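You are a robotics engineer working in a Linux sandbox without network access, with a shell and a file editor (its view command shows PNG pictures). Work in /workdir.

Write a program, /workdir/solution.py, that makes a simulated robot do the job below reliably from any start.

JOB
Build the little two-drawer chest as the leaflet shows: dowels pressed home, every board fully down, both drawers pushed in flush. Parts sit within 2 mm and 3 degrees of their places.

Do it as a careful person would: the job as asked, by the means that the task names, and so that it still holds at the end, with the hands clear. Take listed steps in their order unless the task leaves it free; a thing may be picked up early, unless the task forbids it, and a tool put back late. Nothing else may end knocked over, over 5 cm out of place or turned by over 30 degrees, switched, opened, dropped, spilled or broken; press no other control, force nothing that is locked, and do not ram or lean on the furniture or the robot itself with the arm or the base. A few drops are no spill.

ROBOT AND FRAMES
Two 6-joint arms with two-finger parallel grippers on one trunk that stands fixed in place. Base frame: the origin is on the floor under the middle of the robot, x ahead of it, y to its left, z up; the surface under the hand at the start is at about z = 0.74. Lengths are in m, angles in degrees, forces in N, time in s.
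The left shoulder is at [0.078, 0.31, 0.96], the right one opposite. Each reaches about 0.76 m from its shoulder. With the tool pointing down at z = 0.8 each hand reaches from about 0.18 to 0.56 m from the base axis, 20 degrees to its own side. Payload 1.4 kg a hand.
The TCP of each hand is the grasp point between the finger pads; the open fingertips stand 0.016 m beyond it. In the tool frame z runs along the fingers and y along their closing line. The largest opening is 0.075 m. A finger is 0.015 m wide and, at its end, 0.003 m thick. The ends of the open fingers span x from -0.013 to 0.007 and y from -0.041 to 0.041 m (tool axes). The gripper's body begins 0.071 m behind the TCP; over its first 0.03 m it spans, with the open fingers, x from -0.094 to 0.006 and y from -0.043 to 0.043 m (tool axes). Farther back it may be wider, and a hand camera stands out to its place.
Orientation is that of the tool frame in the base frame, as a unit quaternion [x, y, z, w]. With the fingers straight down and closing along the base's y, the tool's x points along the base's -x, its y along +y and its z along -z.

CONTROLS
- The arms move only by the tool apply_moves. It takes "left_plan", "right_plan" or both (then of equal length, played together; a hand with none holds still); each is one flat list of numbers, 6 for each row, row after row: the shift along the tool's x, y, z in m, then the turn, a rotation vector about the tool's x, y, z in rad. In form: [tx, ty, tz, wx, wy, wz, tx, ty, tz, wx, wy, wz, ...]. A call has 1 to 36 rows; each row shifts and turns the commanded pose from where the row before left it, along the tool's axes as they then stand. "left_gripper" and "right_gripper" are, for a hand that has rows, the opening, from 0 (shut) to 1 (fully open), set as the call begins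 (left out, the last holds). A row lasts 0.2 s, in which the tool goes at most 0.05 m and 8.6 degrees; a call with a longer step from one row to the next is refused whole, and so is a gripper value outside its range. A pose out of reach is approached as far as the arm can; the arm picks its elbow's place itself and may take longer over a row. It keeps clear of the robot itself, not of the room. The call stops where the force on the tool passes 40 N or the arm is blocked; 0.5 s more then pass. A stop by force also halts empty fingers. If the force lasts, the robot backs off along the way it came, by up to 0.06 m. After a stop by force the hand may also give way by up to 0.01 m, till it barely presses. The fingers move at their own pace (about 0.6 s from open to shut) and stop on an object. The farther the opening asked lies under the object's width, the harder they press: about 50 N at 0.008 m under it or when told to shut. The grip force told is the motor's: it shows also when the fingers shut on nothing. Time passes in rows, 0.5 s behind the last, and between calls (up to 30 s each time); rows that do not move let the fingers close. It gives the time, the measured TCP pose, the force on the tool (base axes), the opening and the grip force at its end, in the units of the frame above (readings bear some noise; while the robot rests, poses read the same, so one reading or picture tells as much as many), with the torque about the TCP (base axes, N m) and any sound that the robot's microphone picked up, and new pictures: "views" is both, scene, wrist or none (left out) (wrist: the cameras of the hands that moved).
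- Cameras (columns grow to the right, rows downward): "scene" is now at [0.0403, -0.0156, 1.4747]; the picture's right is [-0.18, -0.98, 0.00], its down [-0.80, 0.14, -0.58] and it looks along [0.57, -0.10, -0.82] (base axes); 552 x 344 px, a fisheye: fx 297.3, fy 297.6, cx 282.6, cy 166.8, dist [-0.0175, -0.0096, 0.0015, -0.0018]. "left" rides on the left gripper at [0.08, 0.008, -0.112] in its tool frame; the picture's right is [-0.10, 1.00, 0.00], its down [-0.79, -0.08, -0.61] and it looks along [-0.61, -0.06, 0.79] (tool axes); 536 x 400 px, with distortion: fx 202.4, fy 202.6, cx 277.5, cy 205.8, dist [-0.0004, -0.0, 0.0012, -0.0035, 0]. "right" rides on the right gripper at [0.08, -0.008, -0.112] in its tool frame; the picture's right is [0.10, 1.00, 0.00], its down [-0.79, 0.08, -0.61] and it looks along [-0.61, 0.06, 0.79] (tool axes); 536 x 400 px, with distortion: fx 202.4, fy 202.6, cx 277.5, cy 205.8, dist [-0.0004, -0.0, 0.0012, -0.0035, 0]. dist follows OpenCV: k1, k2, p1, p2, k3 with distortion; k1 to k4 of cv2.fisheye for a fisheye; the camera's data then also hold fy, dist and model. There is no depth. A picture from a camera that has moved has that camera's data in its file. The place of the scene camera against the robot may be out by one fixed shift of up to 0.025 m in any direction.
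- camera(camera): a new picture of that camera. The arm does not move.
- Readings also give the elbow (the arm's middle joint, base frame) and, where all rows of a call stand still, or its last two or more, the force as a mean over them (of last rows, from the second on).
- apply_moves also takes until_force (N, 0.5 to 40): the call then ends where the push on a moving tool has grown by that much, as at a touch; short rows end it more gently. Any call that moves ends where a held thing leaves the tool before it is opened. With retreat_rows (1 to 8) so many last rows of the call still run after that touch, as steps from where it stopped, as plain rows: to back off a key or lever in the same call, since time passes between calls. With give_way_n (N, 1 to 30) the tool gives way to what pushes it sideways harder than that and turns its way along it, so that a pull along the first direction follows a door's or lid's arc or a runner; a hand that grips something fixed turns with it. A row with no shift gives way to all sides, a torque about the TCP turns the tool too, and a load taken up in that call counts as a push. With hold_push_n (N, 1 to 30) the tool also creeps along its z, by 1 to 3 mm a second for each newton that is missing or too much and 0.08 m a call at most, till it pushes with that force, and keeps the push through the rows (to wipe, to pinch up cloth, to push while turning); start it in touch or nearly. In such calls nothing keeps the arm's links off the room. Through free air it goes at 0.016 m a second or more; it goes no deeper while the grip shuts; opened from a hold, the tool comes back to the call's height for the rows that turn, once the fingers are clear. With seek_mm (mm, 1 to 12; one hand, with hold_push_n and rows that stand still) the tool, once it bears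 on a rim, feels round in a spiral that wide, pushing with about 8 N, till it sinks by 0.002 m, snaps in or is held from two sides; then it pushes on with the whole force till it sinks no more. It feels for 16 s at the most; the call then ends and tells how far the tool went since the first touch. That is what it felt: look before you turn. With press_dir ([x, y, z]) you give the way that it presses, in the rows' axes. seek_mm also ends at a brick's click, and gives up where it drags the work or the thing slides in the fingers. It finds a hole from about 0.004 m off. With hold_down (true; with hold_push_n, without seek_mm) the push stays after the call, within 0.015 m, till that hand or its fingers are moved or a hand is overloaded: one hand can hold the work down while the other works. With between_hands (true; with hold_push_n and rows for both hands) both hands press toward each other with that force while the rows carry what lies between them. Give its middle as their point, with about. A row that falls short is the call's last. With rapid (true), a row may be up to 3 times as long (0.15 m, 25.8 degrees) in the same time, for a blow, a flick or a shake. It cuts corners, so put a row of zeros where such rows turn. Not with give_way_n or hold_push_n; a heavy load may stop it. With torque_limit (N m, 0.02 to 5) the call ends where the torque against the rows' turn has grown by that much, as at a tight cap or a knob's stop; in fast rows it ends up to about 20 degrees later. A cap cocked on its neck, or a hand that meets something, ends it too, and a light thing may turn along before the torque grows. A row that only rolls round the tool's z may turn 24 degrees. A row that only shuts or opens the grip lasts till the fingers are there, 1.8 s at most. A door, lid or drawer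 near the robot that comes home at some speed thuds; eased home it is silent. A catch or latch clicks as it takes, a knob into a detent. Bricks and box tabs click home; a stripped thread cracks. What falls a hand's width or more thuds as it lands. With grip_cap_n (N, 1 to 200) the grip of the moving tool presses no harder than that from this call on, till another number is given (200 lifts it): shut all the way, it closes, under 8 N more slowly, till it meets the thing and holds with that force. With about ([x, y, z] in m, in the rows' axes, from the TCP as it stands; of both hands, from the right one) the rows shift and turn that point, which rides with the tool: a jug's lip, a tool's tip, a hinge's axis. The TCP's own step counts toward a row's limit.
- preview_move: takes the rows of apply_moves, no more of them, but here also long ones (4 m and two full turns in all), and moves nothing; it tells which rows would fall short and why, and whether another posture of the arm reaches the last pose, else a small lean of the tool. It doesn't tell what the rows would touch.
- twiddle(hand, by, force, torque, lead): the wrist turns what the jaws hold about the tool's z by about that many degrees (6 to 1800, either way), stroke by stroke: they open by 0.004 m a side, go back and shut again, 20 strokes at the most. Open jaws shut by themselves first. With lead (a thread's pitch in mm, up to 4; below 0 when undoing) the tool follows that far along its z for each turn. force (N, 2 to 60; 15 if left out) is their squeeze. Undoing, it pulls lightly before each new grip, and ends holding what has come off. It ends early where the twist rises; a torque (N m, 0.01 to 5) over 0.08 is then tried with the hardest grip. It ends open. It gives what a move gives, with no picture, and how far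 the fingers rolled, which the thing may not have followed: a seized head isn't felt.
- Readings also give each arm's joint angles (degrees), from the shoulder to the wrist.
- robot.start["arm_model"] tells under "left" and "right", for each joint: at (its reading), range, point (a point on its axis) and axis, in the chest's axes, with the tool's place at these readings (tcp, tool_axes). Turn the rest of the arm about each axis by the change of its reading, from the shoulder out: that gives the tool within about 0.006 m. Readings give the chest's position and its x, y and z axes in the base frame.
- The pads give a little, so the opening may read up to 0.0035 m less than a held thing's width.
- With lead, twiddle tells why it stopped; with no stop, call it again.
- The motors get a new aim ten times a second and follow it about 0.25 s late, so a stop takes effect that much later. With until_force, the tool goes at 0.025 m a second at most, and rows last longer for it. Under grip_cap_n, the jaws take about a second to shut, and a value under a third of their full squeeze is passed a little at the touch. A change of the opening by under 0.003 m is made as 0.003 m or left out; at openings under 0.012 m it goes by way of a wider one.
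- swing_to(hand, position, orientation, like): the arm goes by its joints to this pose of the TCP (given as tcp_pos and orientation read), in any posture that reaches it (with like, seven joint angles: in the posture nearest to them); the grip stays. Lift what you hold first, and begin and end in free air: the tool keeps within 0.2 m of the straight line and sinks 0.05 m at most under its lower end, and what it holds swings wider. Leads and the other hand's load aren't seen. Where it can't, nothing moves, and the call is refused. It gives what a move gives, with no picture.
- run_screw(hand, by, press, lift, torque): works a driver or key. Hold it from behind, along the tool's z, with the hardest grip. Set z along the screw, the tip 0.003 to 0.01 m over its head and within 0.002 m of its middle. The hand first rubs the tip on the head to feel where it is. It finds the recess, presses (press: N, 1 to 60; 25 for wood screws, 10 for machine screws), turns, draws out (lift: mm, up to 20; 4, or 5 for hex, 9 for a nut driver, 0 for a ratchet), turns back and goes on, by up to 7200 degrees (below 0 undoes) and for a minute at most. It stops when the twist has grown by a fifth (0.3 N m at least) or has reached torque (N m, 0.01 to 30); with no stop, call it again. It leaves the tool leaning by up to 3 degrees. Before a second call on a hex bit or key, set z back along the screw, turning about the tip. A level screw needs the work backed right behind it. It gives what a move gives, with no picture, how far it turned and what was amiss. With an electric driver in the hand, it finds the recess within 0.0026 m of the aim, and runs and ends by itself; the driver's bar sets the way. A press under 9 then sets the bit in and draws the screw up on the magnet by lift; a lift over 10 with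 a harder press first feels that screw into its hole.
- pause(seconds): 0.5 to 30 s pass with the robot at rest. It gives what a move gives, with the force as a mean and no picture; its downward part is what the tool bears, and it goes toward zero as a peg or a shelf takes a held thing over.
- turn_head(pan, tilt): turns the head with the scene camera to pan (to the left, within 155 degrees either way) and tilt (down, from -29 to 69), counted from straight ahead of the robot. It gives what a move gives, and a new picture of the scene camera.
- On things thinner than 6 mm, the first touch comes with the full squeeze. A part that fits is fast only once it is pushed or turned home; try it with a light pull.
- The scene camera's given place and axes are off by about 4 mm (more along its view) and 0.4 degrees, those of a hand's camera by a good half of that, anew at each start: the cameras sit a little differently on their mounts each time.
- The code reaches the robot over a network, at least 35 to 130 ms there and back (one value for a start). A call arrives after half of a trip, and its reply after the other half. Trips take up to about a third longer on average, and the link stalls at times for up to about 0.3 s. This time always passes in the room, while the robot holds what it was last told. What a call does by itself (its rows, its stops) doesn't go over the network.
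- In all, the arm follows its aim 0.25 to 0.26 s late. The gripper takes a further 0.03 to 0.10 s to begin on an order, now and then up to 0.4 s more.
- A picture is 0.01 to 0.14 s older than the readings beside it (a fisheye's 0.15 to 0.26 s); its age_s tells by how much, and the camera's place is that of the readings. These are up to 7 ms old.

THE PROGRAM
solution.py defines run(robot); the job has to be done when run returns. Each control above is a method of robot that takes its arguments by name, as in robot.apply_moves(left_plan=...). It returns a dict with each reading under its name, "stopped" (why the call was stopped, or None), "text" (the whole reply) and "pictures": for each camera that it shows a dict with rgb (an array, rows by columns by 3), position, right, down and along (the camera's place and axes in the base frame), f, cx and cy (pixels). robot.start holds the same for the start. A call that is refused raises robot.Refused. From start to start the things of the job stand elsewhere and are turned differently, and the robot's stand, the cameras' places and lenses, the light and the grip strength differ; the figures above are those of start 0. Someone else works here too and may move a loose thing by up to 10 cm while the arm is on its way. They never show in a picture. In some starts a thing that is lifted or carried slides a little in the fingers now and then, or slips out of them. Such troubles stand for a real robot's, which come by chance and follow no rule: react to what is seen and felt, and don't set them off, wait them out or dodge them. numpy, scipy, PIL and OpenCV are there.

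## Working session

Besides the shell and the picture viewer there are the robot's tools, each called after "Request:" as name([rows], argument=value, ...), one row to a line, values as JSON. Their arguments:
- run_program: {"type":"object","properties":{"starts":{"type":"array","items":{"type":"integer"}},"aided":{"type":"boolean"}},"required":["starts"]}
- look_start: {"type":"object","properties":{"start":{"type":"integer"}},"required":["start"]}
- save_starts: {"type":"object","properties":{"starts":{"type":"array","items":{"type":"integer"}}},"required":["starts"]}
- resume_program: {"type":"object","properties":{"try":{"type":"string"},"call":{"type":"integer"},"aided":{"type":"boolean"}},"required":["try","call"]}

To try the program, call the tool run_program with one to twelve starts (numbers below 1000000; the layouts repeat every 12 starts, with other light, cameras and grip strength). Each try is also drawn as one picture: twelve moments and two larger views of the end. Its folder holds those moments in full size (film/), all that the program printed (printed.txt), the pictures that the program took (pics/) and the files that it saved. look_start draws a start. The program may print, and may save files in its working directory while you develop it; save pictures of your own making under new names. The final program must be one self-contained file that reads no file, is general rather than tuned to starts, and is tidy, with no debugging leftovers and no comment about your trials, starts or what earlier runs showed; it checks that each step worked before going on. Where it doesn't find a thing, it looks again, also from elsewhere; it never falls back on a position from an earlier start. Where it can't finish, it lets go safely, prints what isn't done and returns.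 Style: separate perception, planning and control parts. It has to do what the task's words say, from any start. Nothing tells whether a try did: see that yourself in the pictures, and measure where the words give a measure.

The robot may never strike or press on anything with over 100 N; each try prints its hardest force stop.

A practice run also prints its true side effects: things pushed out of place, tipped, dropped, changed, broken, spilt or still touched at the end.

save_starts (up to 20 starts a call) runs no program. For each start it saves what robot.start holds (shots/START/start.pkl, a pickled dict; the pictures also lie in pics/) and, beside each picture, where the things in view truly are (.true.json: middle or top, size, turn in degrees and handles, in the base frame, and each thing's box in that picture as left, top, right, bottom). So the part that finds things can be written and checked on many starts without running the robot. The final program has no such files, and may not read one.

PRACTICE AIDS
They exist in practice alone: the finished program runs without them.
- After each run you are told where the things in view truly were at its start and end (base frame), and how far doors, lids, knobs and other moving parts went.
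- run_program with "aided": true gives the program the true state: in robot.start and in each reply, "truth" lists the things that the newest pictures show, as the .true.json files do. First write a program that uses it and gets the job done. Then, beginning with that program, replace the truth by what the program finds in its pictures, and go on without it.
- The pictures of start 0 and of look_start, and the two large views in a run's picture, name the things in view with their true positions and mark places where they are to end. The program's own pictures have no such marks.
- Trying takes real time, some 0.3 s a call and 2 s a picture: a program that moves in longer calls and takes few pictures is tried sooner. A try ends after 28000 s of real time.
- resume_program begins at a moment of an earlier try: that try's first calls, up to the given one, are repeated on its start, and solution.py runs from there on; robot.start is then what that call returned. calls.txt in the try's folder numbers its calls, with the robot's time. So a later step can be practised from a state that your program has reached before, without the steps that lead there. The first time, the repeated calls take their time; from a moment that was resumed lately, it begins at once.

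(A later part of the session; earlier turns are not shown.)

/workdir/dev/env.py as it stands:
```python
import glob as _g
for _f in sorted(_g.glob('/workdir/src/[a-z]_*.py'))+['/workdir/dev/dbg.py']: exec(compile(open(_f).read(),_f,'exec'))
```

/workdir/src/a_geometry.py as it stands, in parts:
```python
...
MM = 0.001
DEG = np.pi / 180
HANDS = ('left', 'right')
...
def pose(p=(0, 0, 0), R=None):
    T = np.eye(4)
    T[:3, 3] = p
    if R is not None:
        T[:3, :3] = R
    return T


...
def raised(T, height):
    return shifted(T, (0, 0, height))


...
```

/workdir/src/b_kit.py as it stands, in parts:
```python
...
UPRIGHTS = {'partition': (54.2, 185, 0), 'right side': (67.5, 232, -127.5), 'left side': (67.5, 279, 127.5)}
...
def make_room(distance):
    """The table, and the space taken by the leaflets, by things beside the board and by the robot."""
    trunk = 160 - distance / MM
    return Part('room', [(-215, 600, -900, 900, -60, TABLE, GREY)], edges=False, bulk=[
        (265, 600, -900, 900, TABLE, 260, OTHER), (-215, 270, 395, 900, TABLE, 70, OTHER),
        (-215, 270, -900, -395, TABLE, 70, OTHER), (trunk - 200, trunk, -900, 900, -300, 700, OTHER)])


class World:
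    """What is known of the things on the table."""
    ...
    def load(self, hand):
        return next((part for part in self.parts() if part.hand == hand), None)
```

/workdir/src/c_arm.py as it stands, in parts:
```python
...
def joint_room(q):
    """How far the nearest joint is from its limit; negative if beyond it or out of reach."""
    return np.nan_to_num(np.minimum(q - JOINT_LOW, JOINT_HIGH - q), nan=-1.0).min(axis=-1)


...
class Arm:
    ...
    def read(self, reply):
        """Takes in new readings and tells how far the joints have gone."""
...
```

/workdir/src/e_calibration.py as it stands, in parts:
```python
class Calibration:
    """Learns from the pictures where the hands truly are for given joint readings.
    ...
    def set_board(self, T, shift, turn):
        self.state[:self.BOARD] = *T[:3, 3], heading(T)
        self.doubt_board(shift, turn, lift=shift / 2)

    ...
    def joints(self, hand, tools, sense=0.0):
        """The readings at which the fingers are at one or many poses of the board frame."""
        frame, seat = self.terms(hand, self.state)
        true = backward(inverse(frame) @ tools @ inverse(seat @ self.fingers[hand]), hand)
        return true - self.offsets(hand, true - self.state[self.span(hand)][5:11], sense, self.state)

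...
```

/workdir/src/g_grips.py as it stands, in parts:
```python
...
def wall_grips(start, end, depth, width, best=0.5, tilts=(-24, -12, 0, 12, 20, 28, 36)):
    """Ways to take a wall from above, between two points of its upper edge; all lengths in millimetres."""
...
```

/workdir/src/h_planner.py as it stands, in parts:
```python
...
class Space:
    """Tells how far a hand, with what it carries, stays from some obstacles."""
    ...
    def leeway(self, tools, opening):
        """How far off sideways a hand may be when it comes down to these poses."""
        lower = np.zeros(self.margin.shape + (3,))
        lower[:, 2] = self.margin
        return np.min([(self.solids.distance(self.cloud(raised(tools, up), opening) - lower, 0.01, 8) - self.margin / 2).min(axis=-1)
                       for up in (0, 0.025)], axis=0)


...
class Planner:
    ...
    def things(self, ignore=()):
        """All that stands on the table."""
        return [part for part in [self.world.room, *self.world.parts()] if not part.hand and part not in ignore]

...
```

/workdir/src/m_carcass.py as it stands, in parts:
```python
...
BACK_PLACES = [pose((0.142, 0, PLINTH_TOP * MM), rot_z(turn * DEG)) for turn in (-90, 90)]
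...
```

```bash
cd /workdir; for i in 0 11 6; do echo "--- $i"; grep "==\|TROUBLE\|dowels" /tmp/mock$i/log.txt | cut -c1-150 | awk '!s[substr($0,index($0,"s]"))]++' | tail -$([ $i = 6 ] && echo 6 || echo 12); grep slid /tmp/mock$i/log.txt | cut -c1-60; done; grep "== take\|set_down" /tmp/mock5/log.txt | tail -9 | cut -c1-200
```

```text
--- 0
[457 769s] == pick [282.4, -81.6, -5.0] None right -3.3 True known 2 empty 2
[478 800s] == lay_out ('right', [4.2, -0.0, 9.4], [0.65, -0.0, -0.76], 18.0)
[486 817s] == pick [-147.6, -90.6, 44.0] None right -0.2 False known 2 empty 2
[507 846s] == lay_out ('right', [10.8, -0.0, 8.5], [0.0, 1.0, 0.0], 0.0)
[514 855s] == pick [-147.3, -90.2, 44.0] None right -0.2 False known 2 empty 2
[535 888s] == hand_over ('right', [11.7, 0.0, 9.0], [1.0, 0.0, -0.01], 9.5)
[563 935s] == insert ('left', [1.5, 0.0, 15.9], [0.22, 0.0, 0.98], 15.0) (115, 127.5)
[581 965s] == drive ('left', [1.5, 0.0, 15.9], [0.22, 0.0, 0.98], 15.0) (115, 127.5) True
[586 970s] TROUBLE no loose dowel can be taken
[586 970s] == recover
[591 976s] dowels []
  File "/workdir/solution.py", line 2514, in set_dowels
[29 51s] == slid [410.0, 15.0] [411.6, 17.1] ([535.0, 15.0, 
--- 11
[346 559s] == hand_over ('left', [10.6, -0.0, 7.5], [0.99, -0.0, -0.15], 10.5)
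[374 607s] == insert ('right', [1.9, -0.0, 15.8], [0.22, -0.0, 0.98], 15.0) (115, -127.5)
[382 624s] == drive ('right', [1.9, -0.0, 15.8], [0.22, -0.0, 0.98], 15.0) (115, -127.5) True
[387 630s] == move_aside top ([-100.0, 0.0, 25.0], [0.0, 0.0, 0.0])
[387 630s] == pick [-100.0, -155.0, 4.0] None right -4.6 True known 2 empty 2
[398 646s] == lay_out ('right', [4.3, -0.0, 10.7], [0.84, -0.0, -0.54], 17.0)
[405 656s] == pick [-129.3, -90.8, 44.0] None left -0.2 False known 2 empty 2
[427 696s] == hand_over ('left', [10.1, -0.0, 7.7], [0.99, -0.0, -0.14], 11.0)
[455 745s] == insert ('right', [1.5, 0.0, 15.8], [0.22, 0.0, 0.98], 15.0) (115, 0)
[455 745s] TROUBLE the right hand does not reach the hole
[455 745s] == recover
  File "/workdir/solution.py", line 2514, in set_dowels
[29 52s] == slid [412.0, -50.0] [413.9, -49.6] ([550.0, -50.
--- 6
[701 1108s] == seat right side ([85.0, -127.5, 20.8], [0.0, 0.0, 0.0]) (None,)
[701 1108s] == take left side ([0.0, 279.0, 0.0], [0.0, 0.0, 0.0]) (None,) left -0.2 [-9.3, 0.0, 70.7] [ 0.21  0.   -0.98]
[738 1162s] == seat left side ([85.0, 127.5, 21.1], [0.0, 0.0, 0.0]) (None,)
[768 1205s] == slid [386.0, -45.1] [374.3, -44.7] ([503.1, -45.0, 749.0], [0.0, 0.0, -2.0])
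[768 1205s] TROUBLE no hand can bring the back to its place
[768 1205s] == recover
[28 48s] == slid [410.0, -45.0] [412.2, -45.1] ([503.1, -45.
[768 1205s] == slid [386.0, -45.1] [374.3, -44.7] ([503.1, -
[549 876s] == take partition ([0.0, 185.0, 0.0], [0.0, 0.0, 0.0]) (None,) left -0.2 [-9.3, 0.0, 70.7] [ 0.21  0.   -0.98]
[581 921s] == take right side ([0.0, 232.0, 0.0], [0.0, 0.0, 0.0]) (None,) left -0.2 [-9.3, 0.0, 70.7] [ 0.21  0.   -0.98]
[617 972s] == take left side ([0.0, 279.0, 0.0], [0.0, 0.0, 0.0]) (None,) left -0.2 [-9.3, 0.0, 70.7] [ 0.21  0.   -0.98]
[679 1062s] == take back ([0.0, 322.0, 0.0], [0.0, 0.0, 0.0]) (None,) left -2.3 [28.1, 0.0, 67.9] [ 0.59  0.   -0.81]
[723 1139s] == take top ([-100.0, 0.0, 25.0], [0.0, 0.0, 0.0]) (None,) left -1.0 [61.5, 7.5, 34.1] [ 0.   -0.47 -0.88]
[758 1186s] == take drawer ([-135.7, -279.0, 0.0], [0.0, 0.0, 0.0]) (None,) left -0.5 [4.0, 0.0, 71.0] [ 0.  0. -1.]
[831 1293s] == take drawer ([57.4, -323.4, 0.0], [0.0, 0.0, -5.0]) (None,) right -0.2 [116.2, -3.3, 60.7] [ 0.    0.21 -0.98]
[856 1334s] == set_down drawer ([-87.5, -246.4, 0.0], [0.0, 0.0, -60.0])
[866 1353s] == take drawer ([-86.4, -247.9, 0.0], [0.0, 0.0, -60.0]) (None,) left -0.4 [4.0, 0.0, 71.0] [ 0.  0. -1.]
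```

```bash
cd /workdir; cat > dev/t35.py <<'E'
exec(open('dev/env.py').read())
LAY=pickle.load(open('/tmp/lay.pkl','rb'))
G=wall_grips((-112,0,73),(112,0,73),18,3,tilts=(-24,-12,0,12,20,28,36,44,52)); G.merits=G.merits*0
for st in (6,10,8,0):
  B,T,A,seats=LAY[st]
  for x in (0.36,0.375,0.39,0.41):
    B=B.copy(); B[0,3]=x
    cal=Calibration(seats); w=World(); w.room=make_room(x); cal.set_board(B,0,0); pl=Planner(w,cal,None)
    for u in w.uprights: u.pose=pose(np.array([85,UPRIGHTS[u.name][2],17])*MM)
    sp=Space(pl.things([w.back])); out=[]
    for low in (0,0.03):
      best=(-1,)
      for goal in BACK_PLACES:
        Ts=np.array([w.back.pose,raised(w.back.pose,.03),raised(goal,.095),raised(goal,low)])[:,None]@G.tools
        room=joint_room(cal.joints('left',Ts)).min(axis=0); i=np.flatnonzero(room>0)
        if len(i):
            q=cal.joints('left',Ts[2,i]); lee=sp.leeway(Ts[[0,3]][:,i],G.opening).min(axis=0); ok=lee>0.002
            if ok.any():
                j=np.argmax(np.where(ok,room[i],-1)); best=max(best,(round(room[i][j]/DEG,1),ok.sum(),round(G.tools[i[j]][0,3]*1e3),G.tools[i[j]][:3,2].round(2).tolist(),(q[j]/DEG).round().tolist()))
      out.append(best)
    print(st,x,*out)
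E
python3 dev/t35.py | sed 's/np.float64//g;s/np.int64//g'
```

```text
6 0.36 ((12.7), (2), 57, [0.79, 0.0, -0.62], [-34.0, 58.0, 40.0, 48.0, 42.0, 44.0]) ((12.7), (8), 57, [0.79, 0.0, -0.62], [-34.0, 58.0, 40.0, 48.0, 42.0, 44.0])
6 0.375 ((4.0), (1), -39, [0.69, 0.0, -0.72], [-26.0, 55.0, 40.0, 63.0, 39.0, 58.0]) ((7.0), (6), -25, [0.69, 0.0, -0.72], [-28.0, 58.0, 36.0, 64.0, 39.0, 56.0])
6 0.39 ((0.9), (1), -53, [0.69, 0.0, -0.72], [-24.0, 62.0, 28.0, 70.0, 40.0, 60.0]) ((6.3), (4), 1, [0.79, 0.0, -0.62], [-28.0, 61.0, 33.0, 57.0, 45.0, 52.0])
6 0.41 (-1,) (-1,)
10 0.36 ((12.3), (2), 57, [0.79, 0.0, -0.62], [-35.0, 57.0, 43.0, 45.0, 40.0, 42.0]) ((12.3), (9), 57, [0.79, 0.0, -0.62], [-35.0, 57.0, 43.0, 45.0, 40.0, 42.0])
10 0.375 ((2.0), (2), -39, [0.69, 0.0, -0.72], [-26.0, 53.0, 45.0, 59.0, 38.0, 55.0]) ((9.2), (7), 43, [0.79, 0.0, -0.62], [-32.0, 60.0, 36.0, 49.0, 42.0, 44.0])
10 0.39 ((4.2), (2), -39, [0.69, 0.0, -0.72], [-26.0, 60.0, 31.0, 66.0, 39.0, 56.0]) ((6.4), (5), 1, [0.79, 0.0, -0.62], [-28.0, 58.0, 39.0, 52.0, 44.0, 49.0])
10 0.41 ((1.5), (1), -41, [0.79, 0.0, -0.62], [-23.0, 61.0, 33.0, 60.0, 47.0, 56.0]) ((1.5), (1), -41, [0.79, 0.0, -0.62], [-23.0, 61.0, 33.0, 60.0, 47.0, 56.0])
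8 0.36 ((18.1), (7), 85, [0.79, 0.0, -0.62], [-34.0, 55.0, 45.0, 45.0, 42.0, 44.0]) ((18.1), (17), 85, [0.79, 0.0, -0.62], [-34.0, 55.0, 45.0, 45.0, 42.0, 44.0])
8 0.375 ((16.6), (5), 57, [0.79, 0.0, -0.62], [-30.0, 56.0, 44.0, 48.0, 43.0, 48.0]) ((16.6), (14), 57, [0.79, 0.0, -0.62], [-30.0, 56.0, 44.0, 48.0, 43.0, 48.0])
8 0.39 ((6.0), (3), -39, [0.69, 0.0, -0.72], [-22.0, 55.0, 40.0, 66.0, 40.0, 62.0]) ((9.0), (9), -25, [0.69, 0.0, -0.72], [-23.0, 57.0, 36.0, 66.0, 40.0, 60.0])
8 0.41 ((2.4), (1), -41, [0.79, 0.0, -0.62], [-19.0, 59.0, 37.0, 63.0, 49.0, 62.0]) ((5.5), (3), -27, [0.79, 0.0, -0.62], [-20.0, 60.0, 35.0, 62.0, 48.0, 60.0])
0 0.36 ((22.5), (11), 99, [0.79, 0.0, -0.62], [-32.0, 52.0, 51.0, 42.0, 42.0, 44.0]) ((22.5), (24), 99, [0.79, 0.0, -0.62], [-32.0, 52.0, 51.0, 42.0, 42.0, 44.0])
0 0.375 ((19.4), (10), 71, [0.79, 0.0, -0.62], [-29.0, 53.0, 49.0, 46.0, 44.0, 48.0]) ((19.4), (21), 71, [0.79, 0.0, -0.62], [-29.0, 53.0, 49.0, 46.0, 44.0, 48.0])
0 0.39 ((15.2), (7), 57, [0.79, 0.0, -0.62], [-27.0, 57.0, 42.0, 51.0, 45.0, 51.0]) ((16.3), (16), 43, [0.79, 0.0, -0.62], [-26.0, 55.0, 46.0, 51.0, 45.0, 52.0])
0 0.41 ((4.3), (4), -53, [0.69, 0.0, -0.72], [-17.0, 60.0, 31.0, 73.0, 42.0, 67.0]) ((11.2), (7), 1, [0.79, 0.0, -0.62], [-20.0, 58.0, 38.0, 59.0, 48.0, 59.0])
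```

```bash
cd /workdir; cat > dev/t35.py <<'E'
exec(open('dev/env.py').read())
LAY=pickle.load(open('/tmp/lay.pkl','rb'))
G=wall_grips((-112,0,73),(112,0,73),18,3,tilts=(-24,-12,0,12,20,28,34,40))
for st in (6,10,8,0,3,1,5,2):
  B,T,A,seats=LAY[st]; out=[]
  for x in (0.375,0.39,0.41):
    B=B.copy(); B[0,3]=x
    cal=Calibration(seats); w=World(); w.room=make_room(x); cal.set_board(B,0,0); pl=Planner(w,cal,None)
    for u in w.uprights: u.pose=pose(np.array([85,UPRIGHTS[u.name][2],17])*MM)
    sp=Space(pl.things([w.back]))
    for hand in HANDS:
      best=(-1,0,0)
      for goal in BACK_PLACES:
        Ts=np.array([raised(goal,.095),goal]+[w.back.pose,raised(w.back.pose,.03)]*(hand=='left'))[:,None]@G.tools
        room=joint_room(cal.joints(hand,Ts)).min(axis=0); i=np.flatnonzero(room>0)
        if len(i):
            ok=sp.leeway(Ts[1:3][:,i],G.opening).min(axis=0)>0.002
            if ok.any():
                j=i[np.argmax(np.where(ok,room[i],-1))]; best=max(best,(round(room[j]/DEG),round(Ts[1,j][1,3]*1e3),round(np.degrees(np.arcsin(Ts[1,j][1,2])))))
      out.append(hand[0]+str(best))
    out.append('|')
  print(st,B[1,3].round(3),*out)
E
python3 dev/t35.py | sed 's/np.float64//g;s/np.int64//g'
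```

```text
6 -0.045 l(2, 38, -40) r(20, 32, 40) | l(-1, 0, 0) r(15, -38, 40) | l(-1, 0, 0) r(7, -52, 40) |
10 -0.05 l(6, 38, -40) r(17, 32, 40) | l(-1, 0, 0) r(12, -38, 40) | l(-1, 0, 0) r(2, -52, 40) |
8 -0.011 l(7, 38, -40) r(19, -38, 40) | l(7, 52, -40) r(14, -52, 40) | l(-1, 0, 0) r(5, -80, 40) |
0 0.015 l(10, 37, -34) r(17, -52, 40) | l(10, 38, -40) r(12, -80, 40) | l(0, 80, -40) r(-1, 0, 0) |
3 0.041 l(16, -32, -40) r(17, -80, 40) | l(11, 38, -40) r(12, -94, 40) | l(2, 66, -40) r(-1, 0, 0) |
1 0.1 l(17, -60, -40) r(11, -94, 40) | l(12, -32, -40) r(-1, 0, 0) | l(0, 38, -40) r(-1, 0, 0) |
5 0.156 l(16, -88, -40) r(-1, 0, 0) | l(11, -88, -40) r(-1, 0, 0) | l(-1, 0, 0) r(-1, 0, 0) |
2 0.2 l(15, -88, -40) r(-1, 0, 0) | l(10, -88, -40) r(-1, 0, 0) | l(2, -88, -40) r(-1, 0, 0) |
```

```bash
cd /workdir; ls; wc -l src/*.py dev/*.py | tail -70
```

```text
__pycache__
dev
pics
runs
shots
solution.py
src
start0
tmp
    10 dev/cal2.py
    31 dev/cal3.py
   118 dev/cell0.py
    12 dev/cr.py
    11 dev/crop.py
    34 dev/dbg.py
    24 dev/e1.py
    26 dev/e2.py
    26 dev/e3.py
    22 dev/e4.py
    13 dev/e5.py
    32 dev/e6.py
    16 dev/e7.py
     6 dev/ed.py
     2 dev/env.py
    29 dev/fitkin.py
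    15 dev/fr.py
    43 dev/geo.py
    30 dev/hooks.py
    28 dev/kin.py
    36 dev/lib0.py
    70 dev/mock.py
    10 dev/mock2.py
    13 dev/mont.py
    65 dev/probe.py
    14 dev/replay.py
    14 dev/ser.py
    24 dev/stiff.py
    14 dev/t1.py
    16 dev/t10.py
     8 dev/t11.py
    12 dev/t12.py
    49 dev/t13.py
     7 dev/t14.py
    18 dev/t2.py
    30 dev/t20.py
    17 dev/t21.py
    15 dev/t22.py
    27 dev/t23.py
    31 dev/t24.py
     9 dev/t25.py
    15 dev/t26.py
    24 dev/t27.py
    37 dev/t28.py
     4 dev/t29.py
    17 dev/t3.py
    11 dev/t30.py
    20 dev/t31.py
    17 dev/t32.py
    14 dev/t33.py
    11 dev/t34.py
    22 dev/t35.py
    31 dev/t4.py
    28 dev/t5.py
     7 dev/t6.py
    27 dev/t7.py
    21 dev/t8.py
    23 dev/t9.py
     5 dev/view.py
    17 dev/x1.py
    22 dev/x2.py
    30 dev/x3.py
    35 dev/x4.py
    29 dev/x5.py
    16 dev/x6.py
    28 dev/x7.py
    15 dev/y1.py
    23 dev/y2.py
     1 dev/y3.py
  4207 total
```

```bash
cd /workdir; cat src/a_geometry.py src/b_kit.py
```

```text
"""Builds the two-drawer chest of the leaflet with a two-armed robot.

The work is described in the frame of the blue work board (x away from the robot, y to the
left, z up from the board's face).  The parts of the program are: geometry and kit, arm model,
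perception, planning, control, and the steps of the job.
"""
import copy
import functools
import itertools

import cv2
import numpy as np
from scipy.spatial.transform import Rotation

MM = 0.001
DEG = np.pi / 180
HANDS = ('left', 'right')


class Trouble(Exception):
    """A step could not be done the way it was tried."""


# ======================================================================================
# Geometry
# ======================================================================================

def rot_x(a):
    c, s = np.cos(a), np.sin(a)
    return np.array([[1, 0, 0], [0, c, -s], [0, s, c]])


def rot_y(a):
    c, s = np.cos(a), np.sin(a)
    return np.array([[c, 0, s], [0, 1, 0], [-s, 0, c]])


def rot_z(a):
    c, s = np.cos(a), np.sin(a)
    return np.array([[c, -s, 0], [s, c, 0], [0, 0, 1]])


def rot_about(vector):
    return cv2.Rodrigues(np.asarray(vector, float))[0]


def rotvec(R):
    return Rotation.from_matrix(R).as_rotvec()


def pose(p=(0, 0, 0), R=None):
    T = np.eye(4)
    T[:3, 3] = p
    if R is not None:
        T[:3, :3] = R
    return T


def inverse(T):
    return np.linalg.inv(T)


def apply(T, points):
    """One or many points, moved by one or many poses."""
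    points = np.asarray(points)
    shift = T[..., :3, 3] if T.ndim == 2 or points.ndim == 1 else T[..., None, :3, 3]
    return points @ np.swapaxes(T[..., :3, :3], -1, -2) + shift


def step_pose(step):
    """Pose of a small step: a shift and a rotation vector."""
    return pose(step[:3], rot_about(step[3:]))


def step_between(A, B):
    """The step, in the axes of A, that leads from pose A to pose B."""
    return np.r_[A[:3, :3].T @ (B[:3, 3] - A[:3, 3]), rotvec(A[:3, :3].T @ B[:3, :3])]


def shifted(T, shift):
    T = T.copy()
    T[..., :3, 3] += shift
    return T


def raised(T, height):
    return shifted(T, (0, 0, height))


def blend(A, B, share):
    return A @ step_pose(share * step_between(A, B))


def unit(v):
    v = np.asarray(v, float)
    return v / np.linalg.norm(v, axis=-1, keepdims=True)


def heading(T):
    return np.arctan2(T[1, 0], T[0, 0])


def surface(lo, hi, spacing):
    """Points on the faces of a box."""
    counts = np.maximum(np.ceil((hi - lo) / spacing).astype(int), 1)
    cells = np.stack(np.meshgrid(*(np.arange(n + 1) for n in counts)), axis=-1).reshape(-1, 3)
    return lo + (hi - lo) * cells[np.any((cells == 0) | (cells == counts), axis=1)] / counts


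def spread(x, y, z, rx, ry, rz):
    """Covariance of a pose from standard deviations in millimetres and degrees."""
    return np.diag(np.square([x * MM, y * MM, z * MM, rx * DEG, ry * DEG, rz * DEG]))


# ======================================================================================
# The kit: shapes of the parts, in millimetres, each in its own frame
# ======================================================================================

OTHER, WHITE, BLUE, WOOD, PINK, BLACK, BROWN, GREY = range(8)


class Part:
    """A rigid thing, and where it is.

    Its outline comes from boxes and from round pieces (pins, holes); the bulk lists further
    boxes that only take up room.  A held part has a hand, and a grip: its pose in that tool's frame.
    """

    def __init__(self, name, boxes=(), rounds=(), bulk=(), at=None, edges=True):
        self.name = name
        self.boxes, self.bulk = ([(np.array(b[0:6:2]) * MM, np.array(b[1:6:2]) * MM, b[6]) for b in group]
                                 for group in (boxes, bulk))
        self.rounds = [(points * MM, colour) for points, colour in rounds]
        self.edges = edges
        self.pose = np.eye(4) if at is None else at
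        self.cov = spread(0.4, 0.4, 0.2, 0.1, 0.1, 0.2)
        self.hand = None
        self.grip = None
        self.mounted = self.home = False

    def doubt(self, cov, frame=None):
        """Sets how uncertain the pose is, along and about the axes of a frame (or of the board, at the part)."""
        local = inverse(self.pose) @ (pose(self.pose[:3, 3]) if frame is None else frame)
        turn = np.kron(np.eye(2), local[:3, :3])
        turn[:3, 3:] = np.cross(local[:3, 3], local[:3, :3].T).T
        self.cov = turn @ cov @ turn.T

    def shell(self, spacing=0.015):
        """Points all over the part, in its own frame."""
        return np.vstack([surface(lo, hi, spacing) for lo, hi, _ in self.boxes + self.bulk])


def turned(profile, x=0.0, y=0.0):
    """Points on an upright round piece; the profile lists (height, radius)."""
    a = np.arange(16) * np.pi / 8
    return np.vstack([np.c_[x + r * np.cos(a), y + r * np.sin(a), np.full(16, z)] for z, r in profile])


PEGS = (-42, 30)
PLINTH_X, PLINTH_TOP = 85, 17
HOLES = [(PLINTH_X + x, y) for y in (-127.5, 0, 127.5) for x in PEGS]
HOLDER_Y = -178
HOLDER_HOLES = [(x, HOLDER_Y) for x in (-100, -60, -20, 20, 60, 100)]
UPRIGHTS = {'partition': (54.2, 185, 0), 'right side': (67.5, 232, -127.5), 'left side': (67.5, 279, 127.5)}
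BACK_Y = 322
RACKS = [(y, 40, 8) for _, y, _ in UPRIGHTS.values()] + [(BACK_Y, 75, 2)]
TABLE = -9


def make_board():
    """The work board with all that is fixed to it: the plinth, a dowel holder, rails and clips."""
    holes = [(turned([(PLINTH_TOP, 4.2)], x, y), BLACK) for x, y in HOLES]
    rails = [(-150, -50, y - 6, y + 6, 0, 25, BLACK) for y in (-70, 70)]
    clips = [(a * x - 8, a * x + 8, y + b * (half + 3) - 3, y + b * (half + 3) + 3, 0, 16, BLACK)
             for y, x, half in RACKS for a in (-1, 1) for b in (-1, 1)]
    boxes = [(-180, 180, -350.3, 350.3, -8, -0.7, BLUE), (17.6, 152.4, -134.8, 134.8, 2.5, 16.8, WHITE),
             (-120, 120, -193.3, -163, 0.5, 11.3, BLACK)]
    return Part('work board', boxes, holes, rails + clips)


def make_upright(name):
    rear, y, _ = UPRIGHTS[name]
    pins = [(turned([(75, 4), (82.5, 4), (84.7, 2.5)], x), WOOD) for x in PEGS]
    return Part(name, [(-67.5, rear, -7.4, 7.4, 0.5, 74.7, WHITE)], pins,
                [(x - 4, x + 4, -4, 4, 75, 85, WOOD) for x in PEGS], pose((0, y * MM, 0)))


def make_back():
    return Part('back', [(-124.5, 124.5, -1.4, 1.4, -0.3, 73.2, BROWN)], at=pose((0, BACK_Y * MM, 0)))


def make_top():
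    return Part('top', [(-67.4, 67.4, -134.8, 134.8, 0.3, 14.8, WHITE), (55.6, 67.4, -134.8, 134.8, 14.8, 40, WHITE)],
                at=pose((-0.1, 0, 0.025)))


def make_drawer(at):
    """A drawer; its frame is at the middle of the front's lower edge, with x toward the back."""
    boxes = [(0, 7.8, -55.1, 55.1, 0.5, 72.8, PINK), (7.8, 116.5, -55.1, -50.2, 0, 62.8, WOOD), (7.8, 116.5, 50.2, 55.1, 0, 62.8, WOOD),
             (113.7, 118.7, -52.5, 52.5, 0, 62.8, WOOD), (7.8, 113.7, -50.2, 50.2, 0, 4.2, WOOD)]
    knob = turned([(-20, 5), (-16, 8.5), (-12, 4.5)])[:, ::-1] + [0, 0, 39]
    return Part('drawer', boxes, [(knob, WOOD)], [(-20, 0, -8.5, 8.5, 30.5, 47.5, WOOD)], at)


def make_dowel(at):
    """A dowel; its frame is in its middle, with z along it."""
    shape = turned([(-15, 2.6), (-13.3, 4), (13.3, 4), (15, 2.6)])
    return Part('dowel', rounds=[(shape, WOOD)], bulk=[(-3.8, 3.8, -3.8, 3.8, -15, 15, WOOD)], at=at)


def make_room(distance):
    """The table, and the space taken by the leaflets, by things beside the board and by the robot."""
    trunk = 160 - distance / MM
    return Part('room', [(-215, 600, -900, 900, -60, TABLE, GREY)], edges=False, bulk=[
        (265, 600, -900, 900, TABLE, 260, OTHER), (-215, 270, 395, 900, TABLE, 70, OTHER),
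        (-215, 270, -900, -395, TABLE, 70, OTHER), (trunk - 200, trunk, -900, 900, -300, 700, OTHER)])


class World:
    """What is known of the things on the table."""

    def __init__(self):
        self.room, self.board = None, make_board()
        self.uprights = [make_upright(name) for name in UPRIGHTS]
        self.back, self.top = make_back(), make_top()
        self.drawers, self.dowels = [], []

    def parts(self):
        return [self.board, *self.uprights, self.back, self.top, *self.drawers, *self.dowels]

    def loose_dowels(self):
        return [dowel for dowel in self.dowels if not dowel.home and not dowel.hand]

    def load(self, hand):
        return next((part for part in self.parts() if part.hand == hand), None)
```

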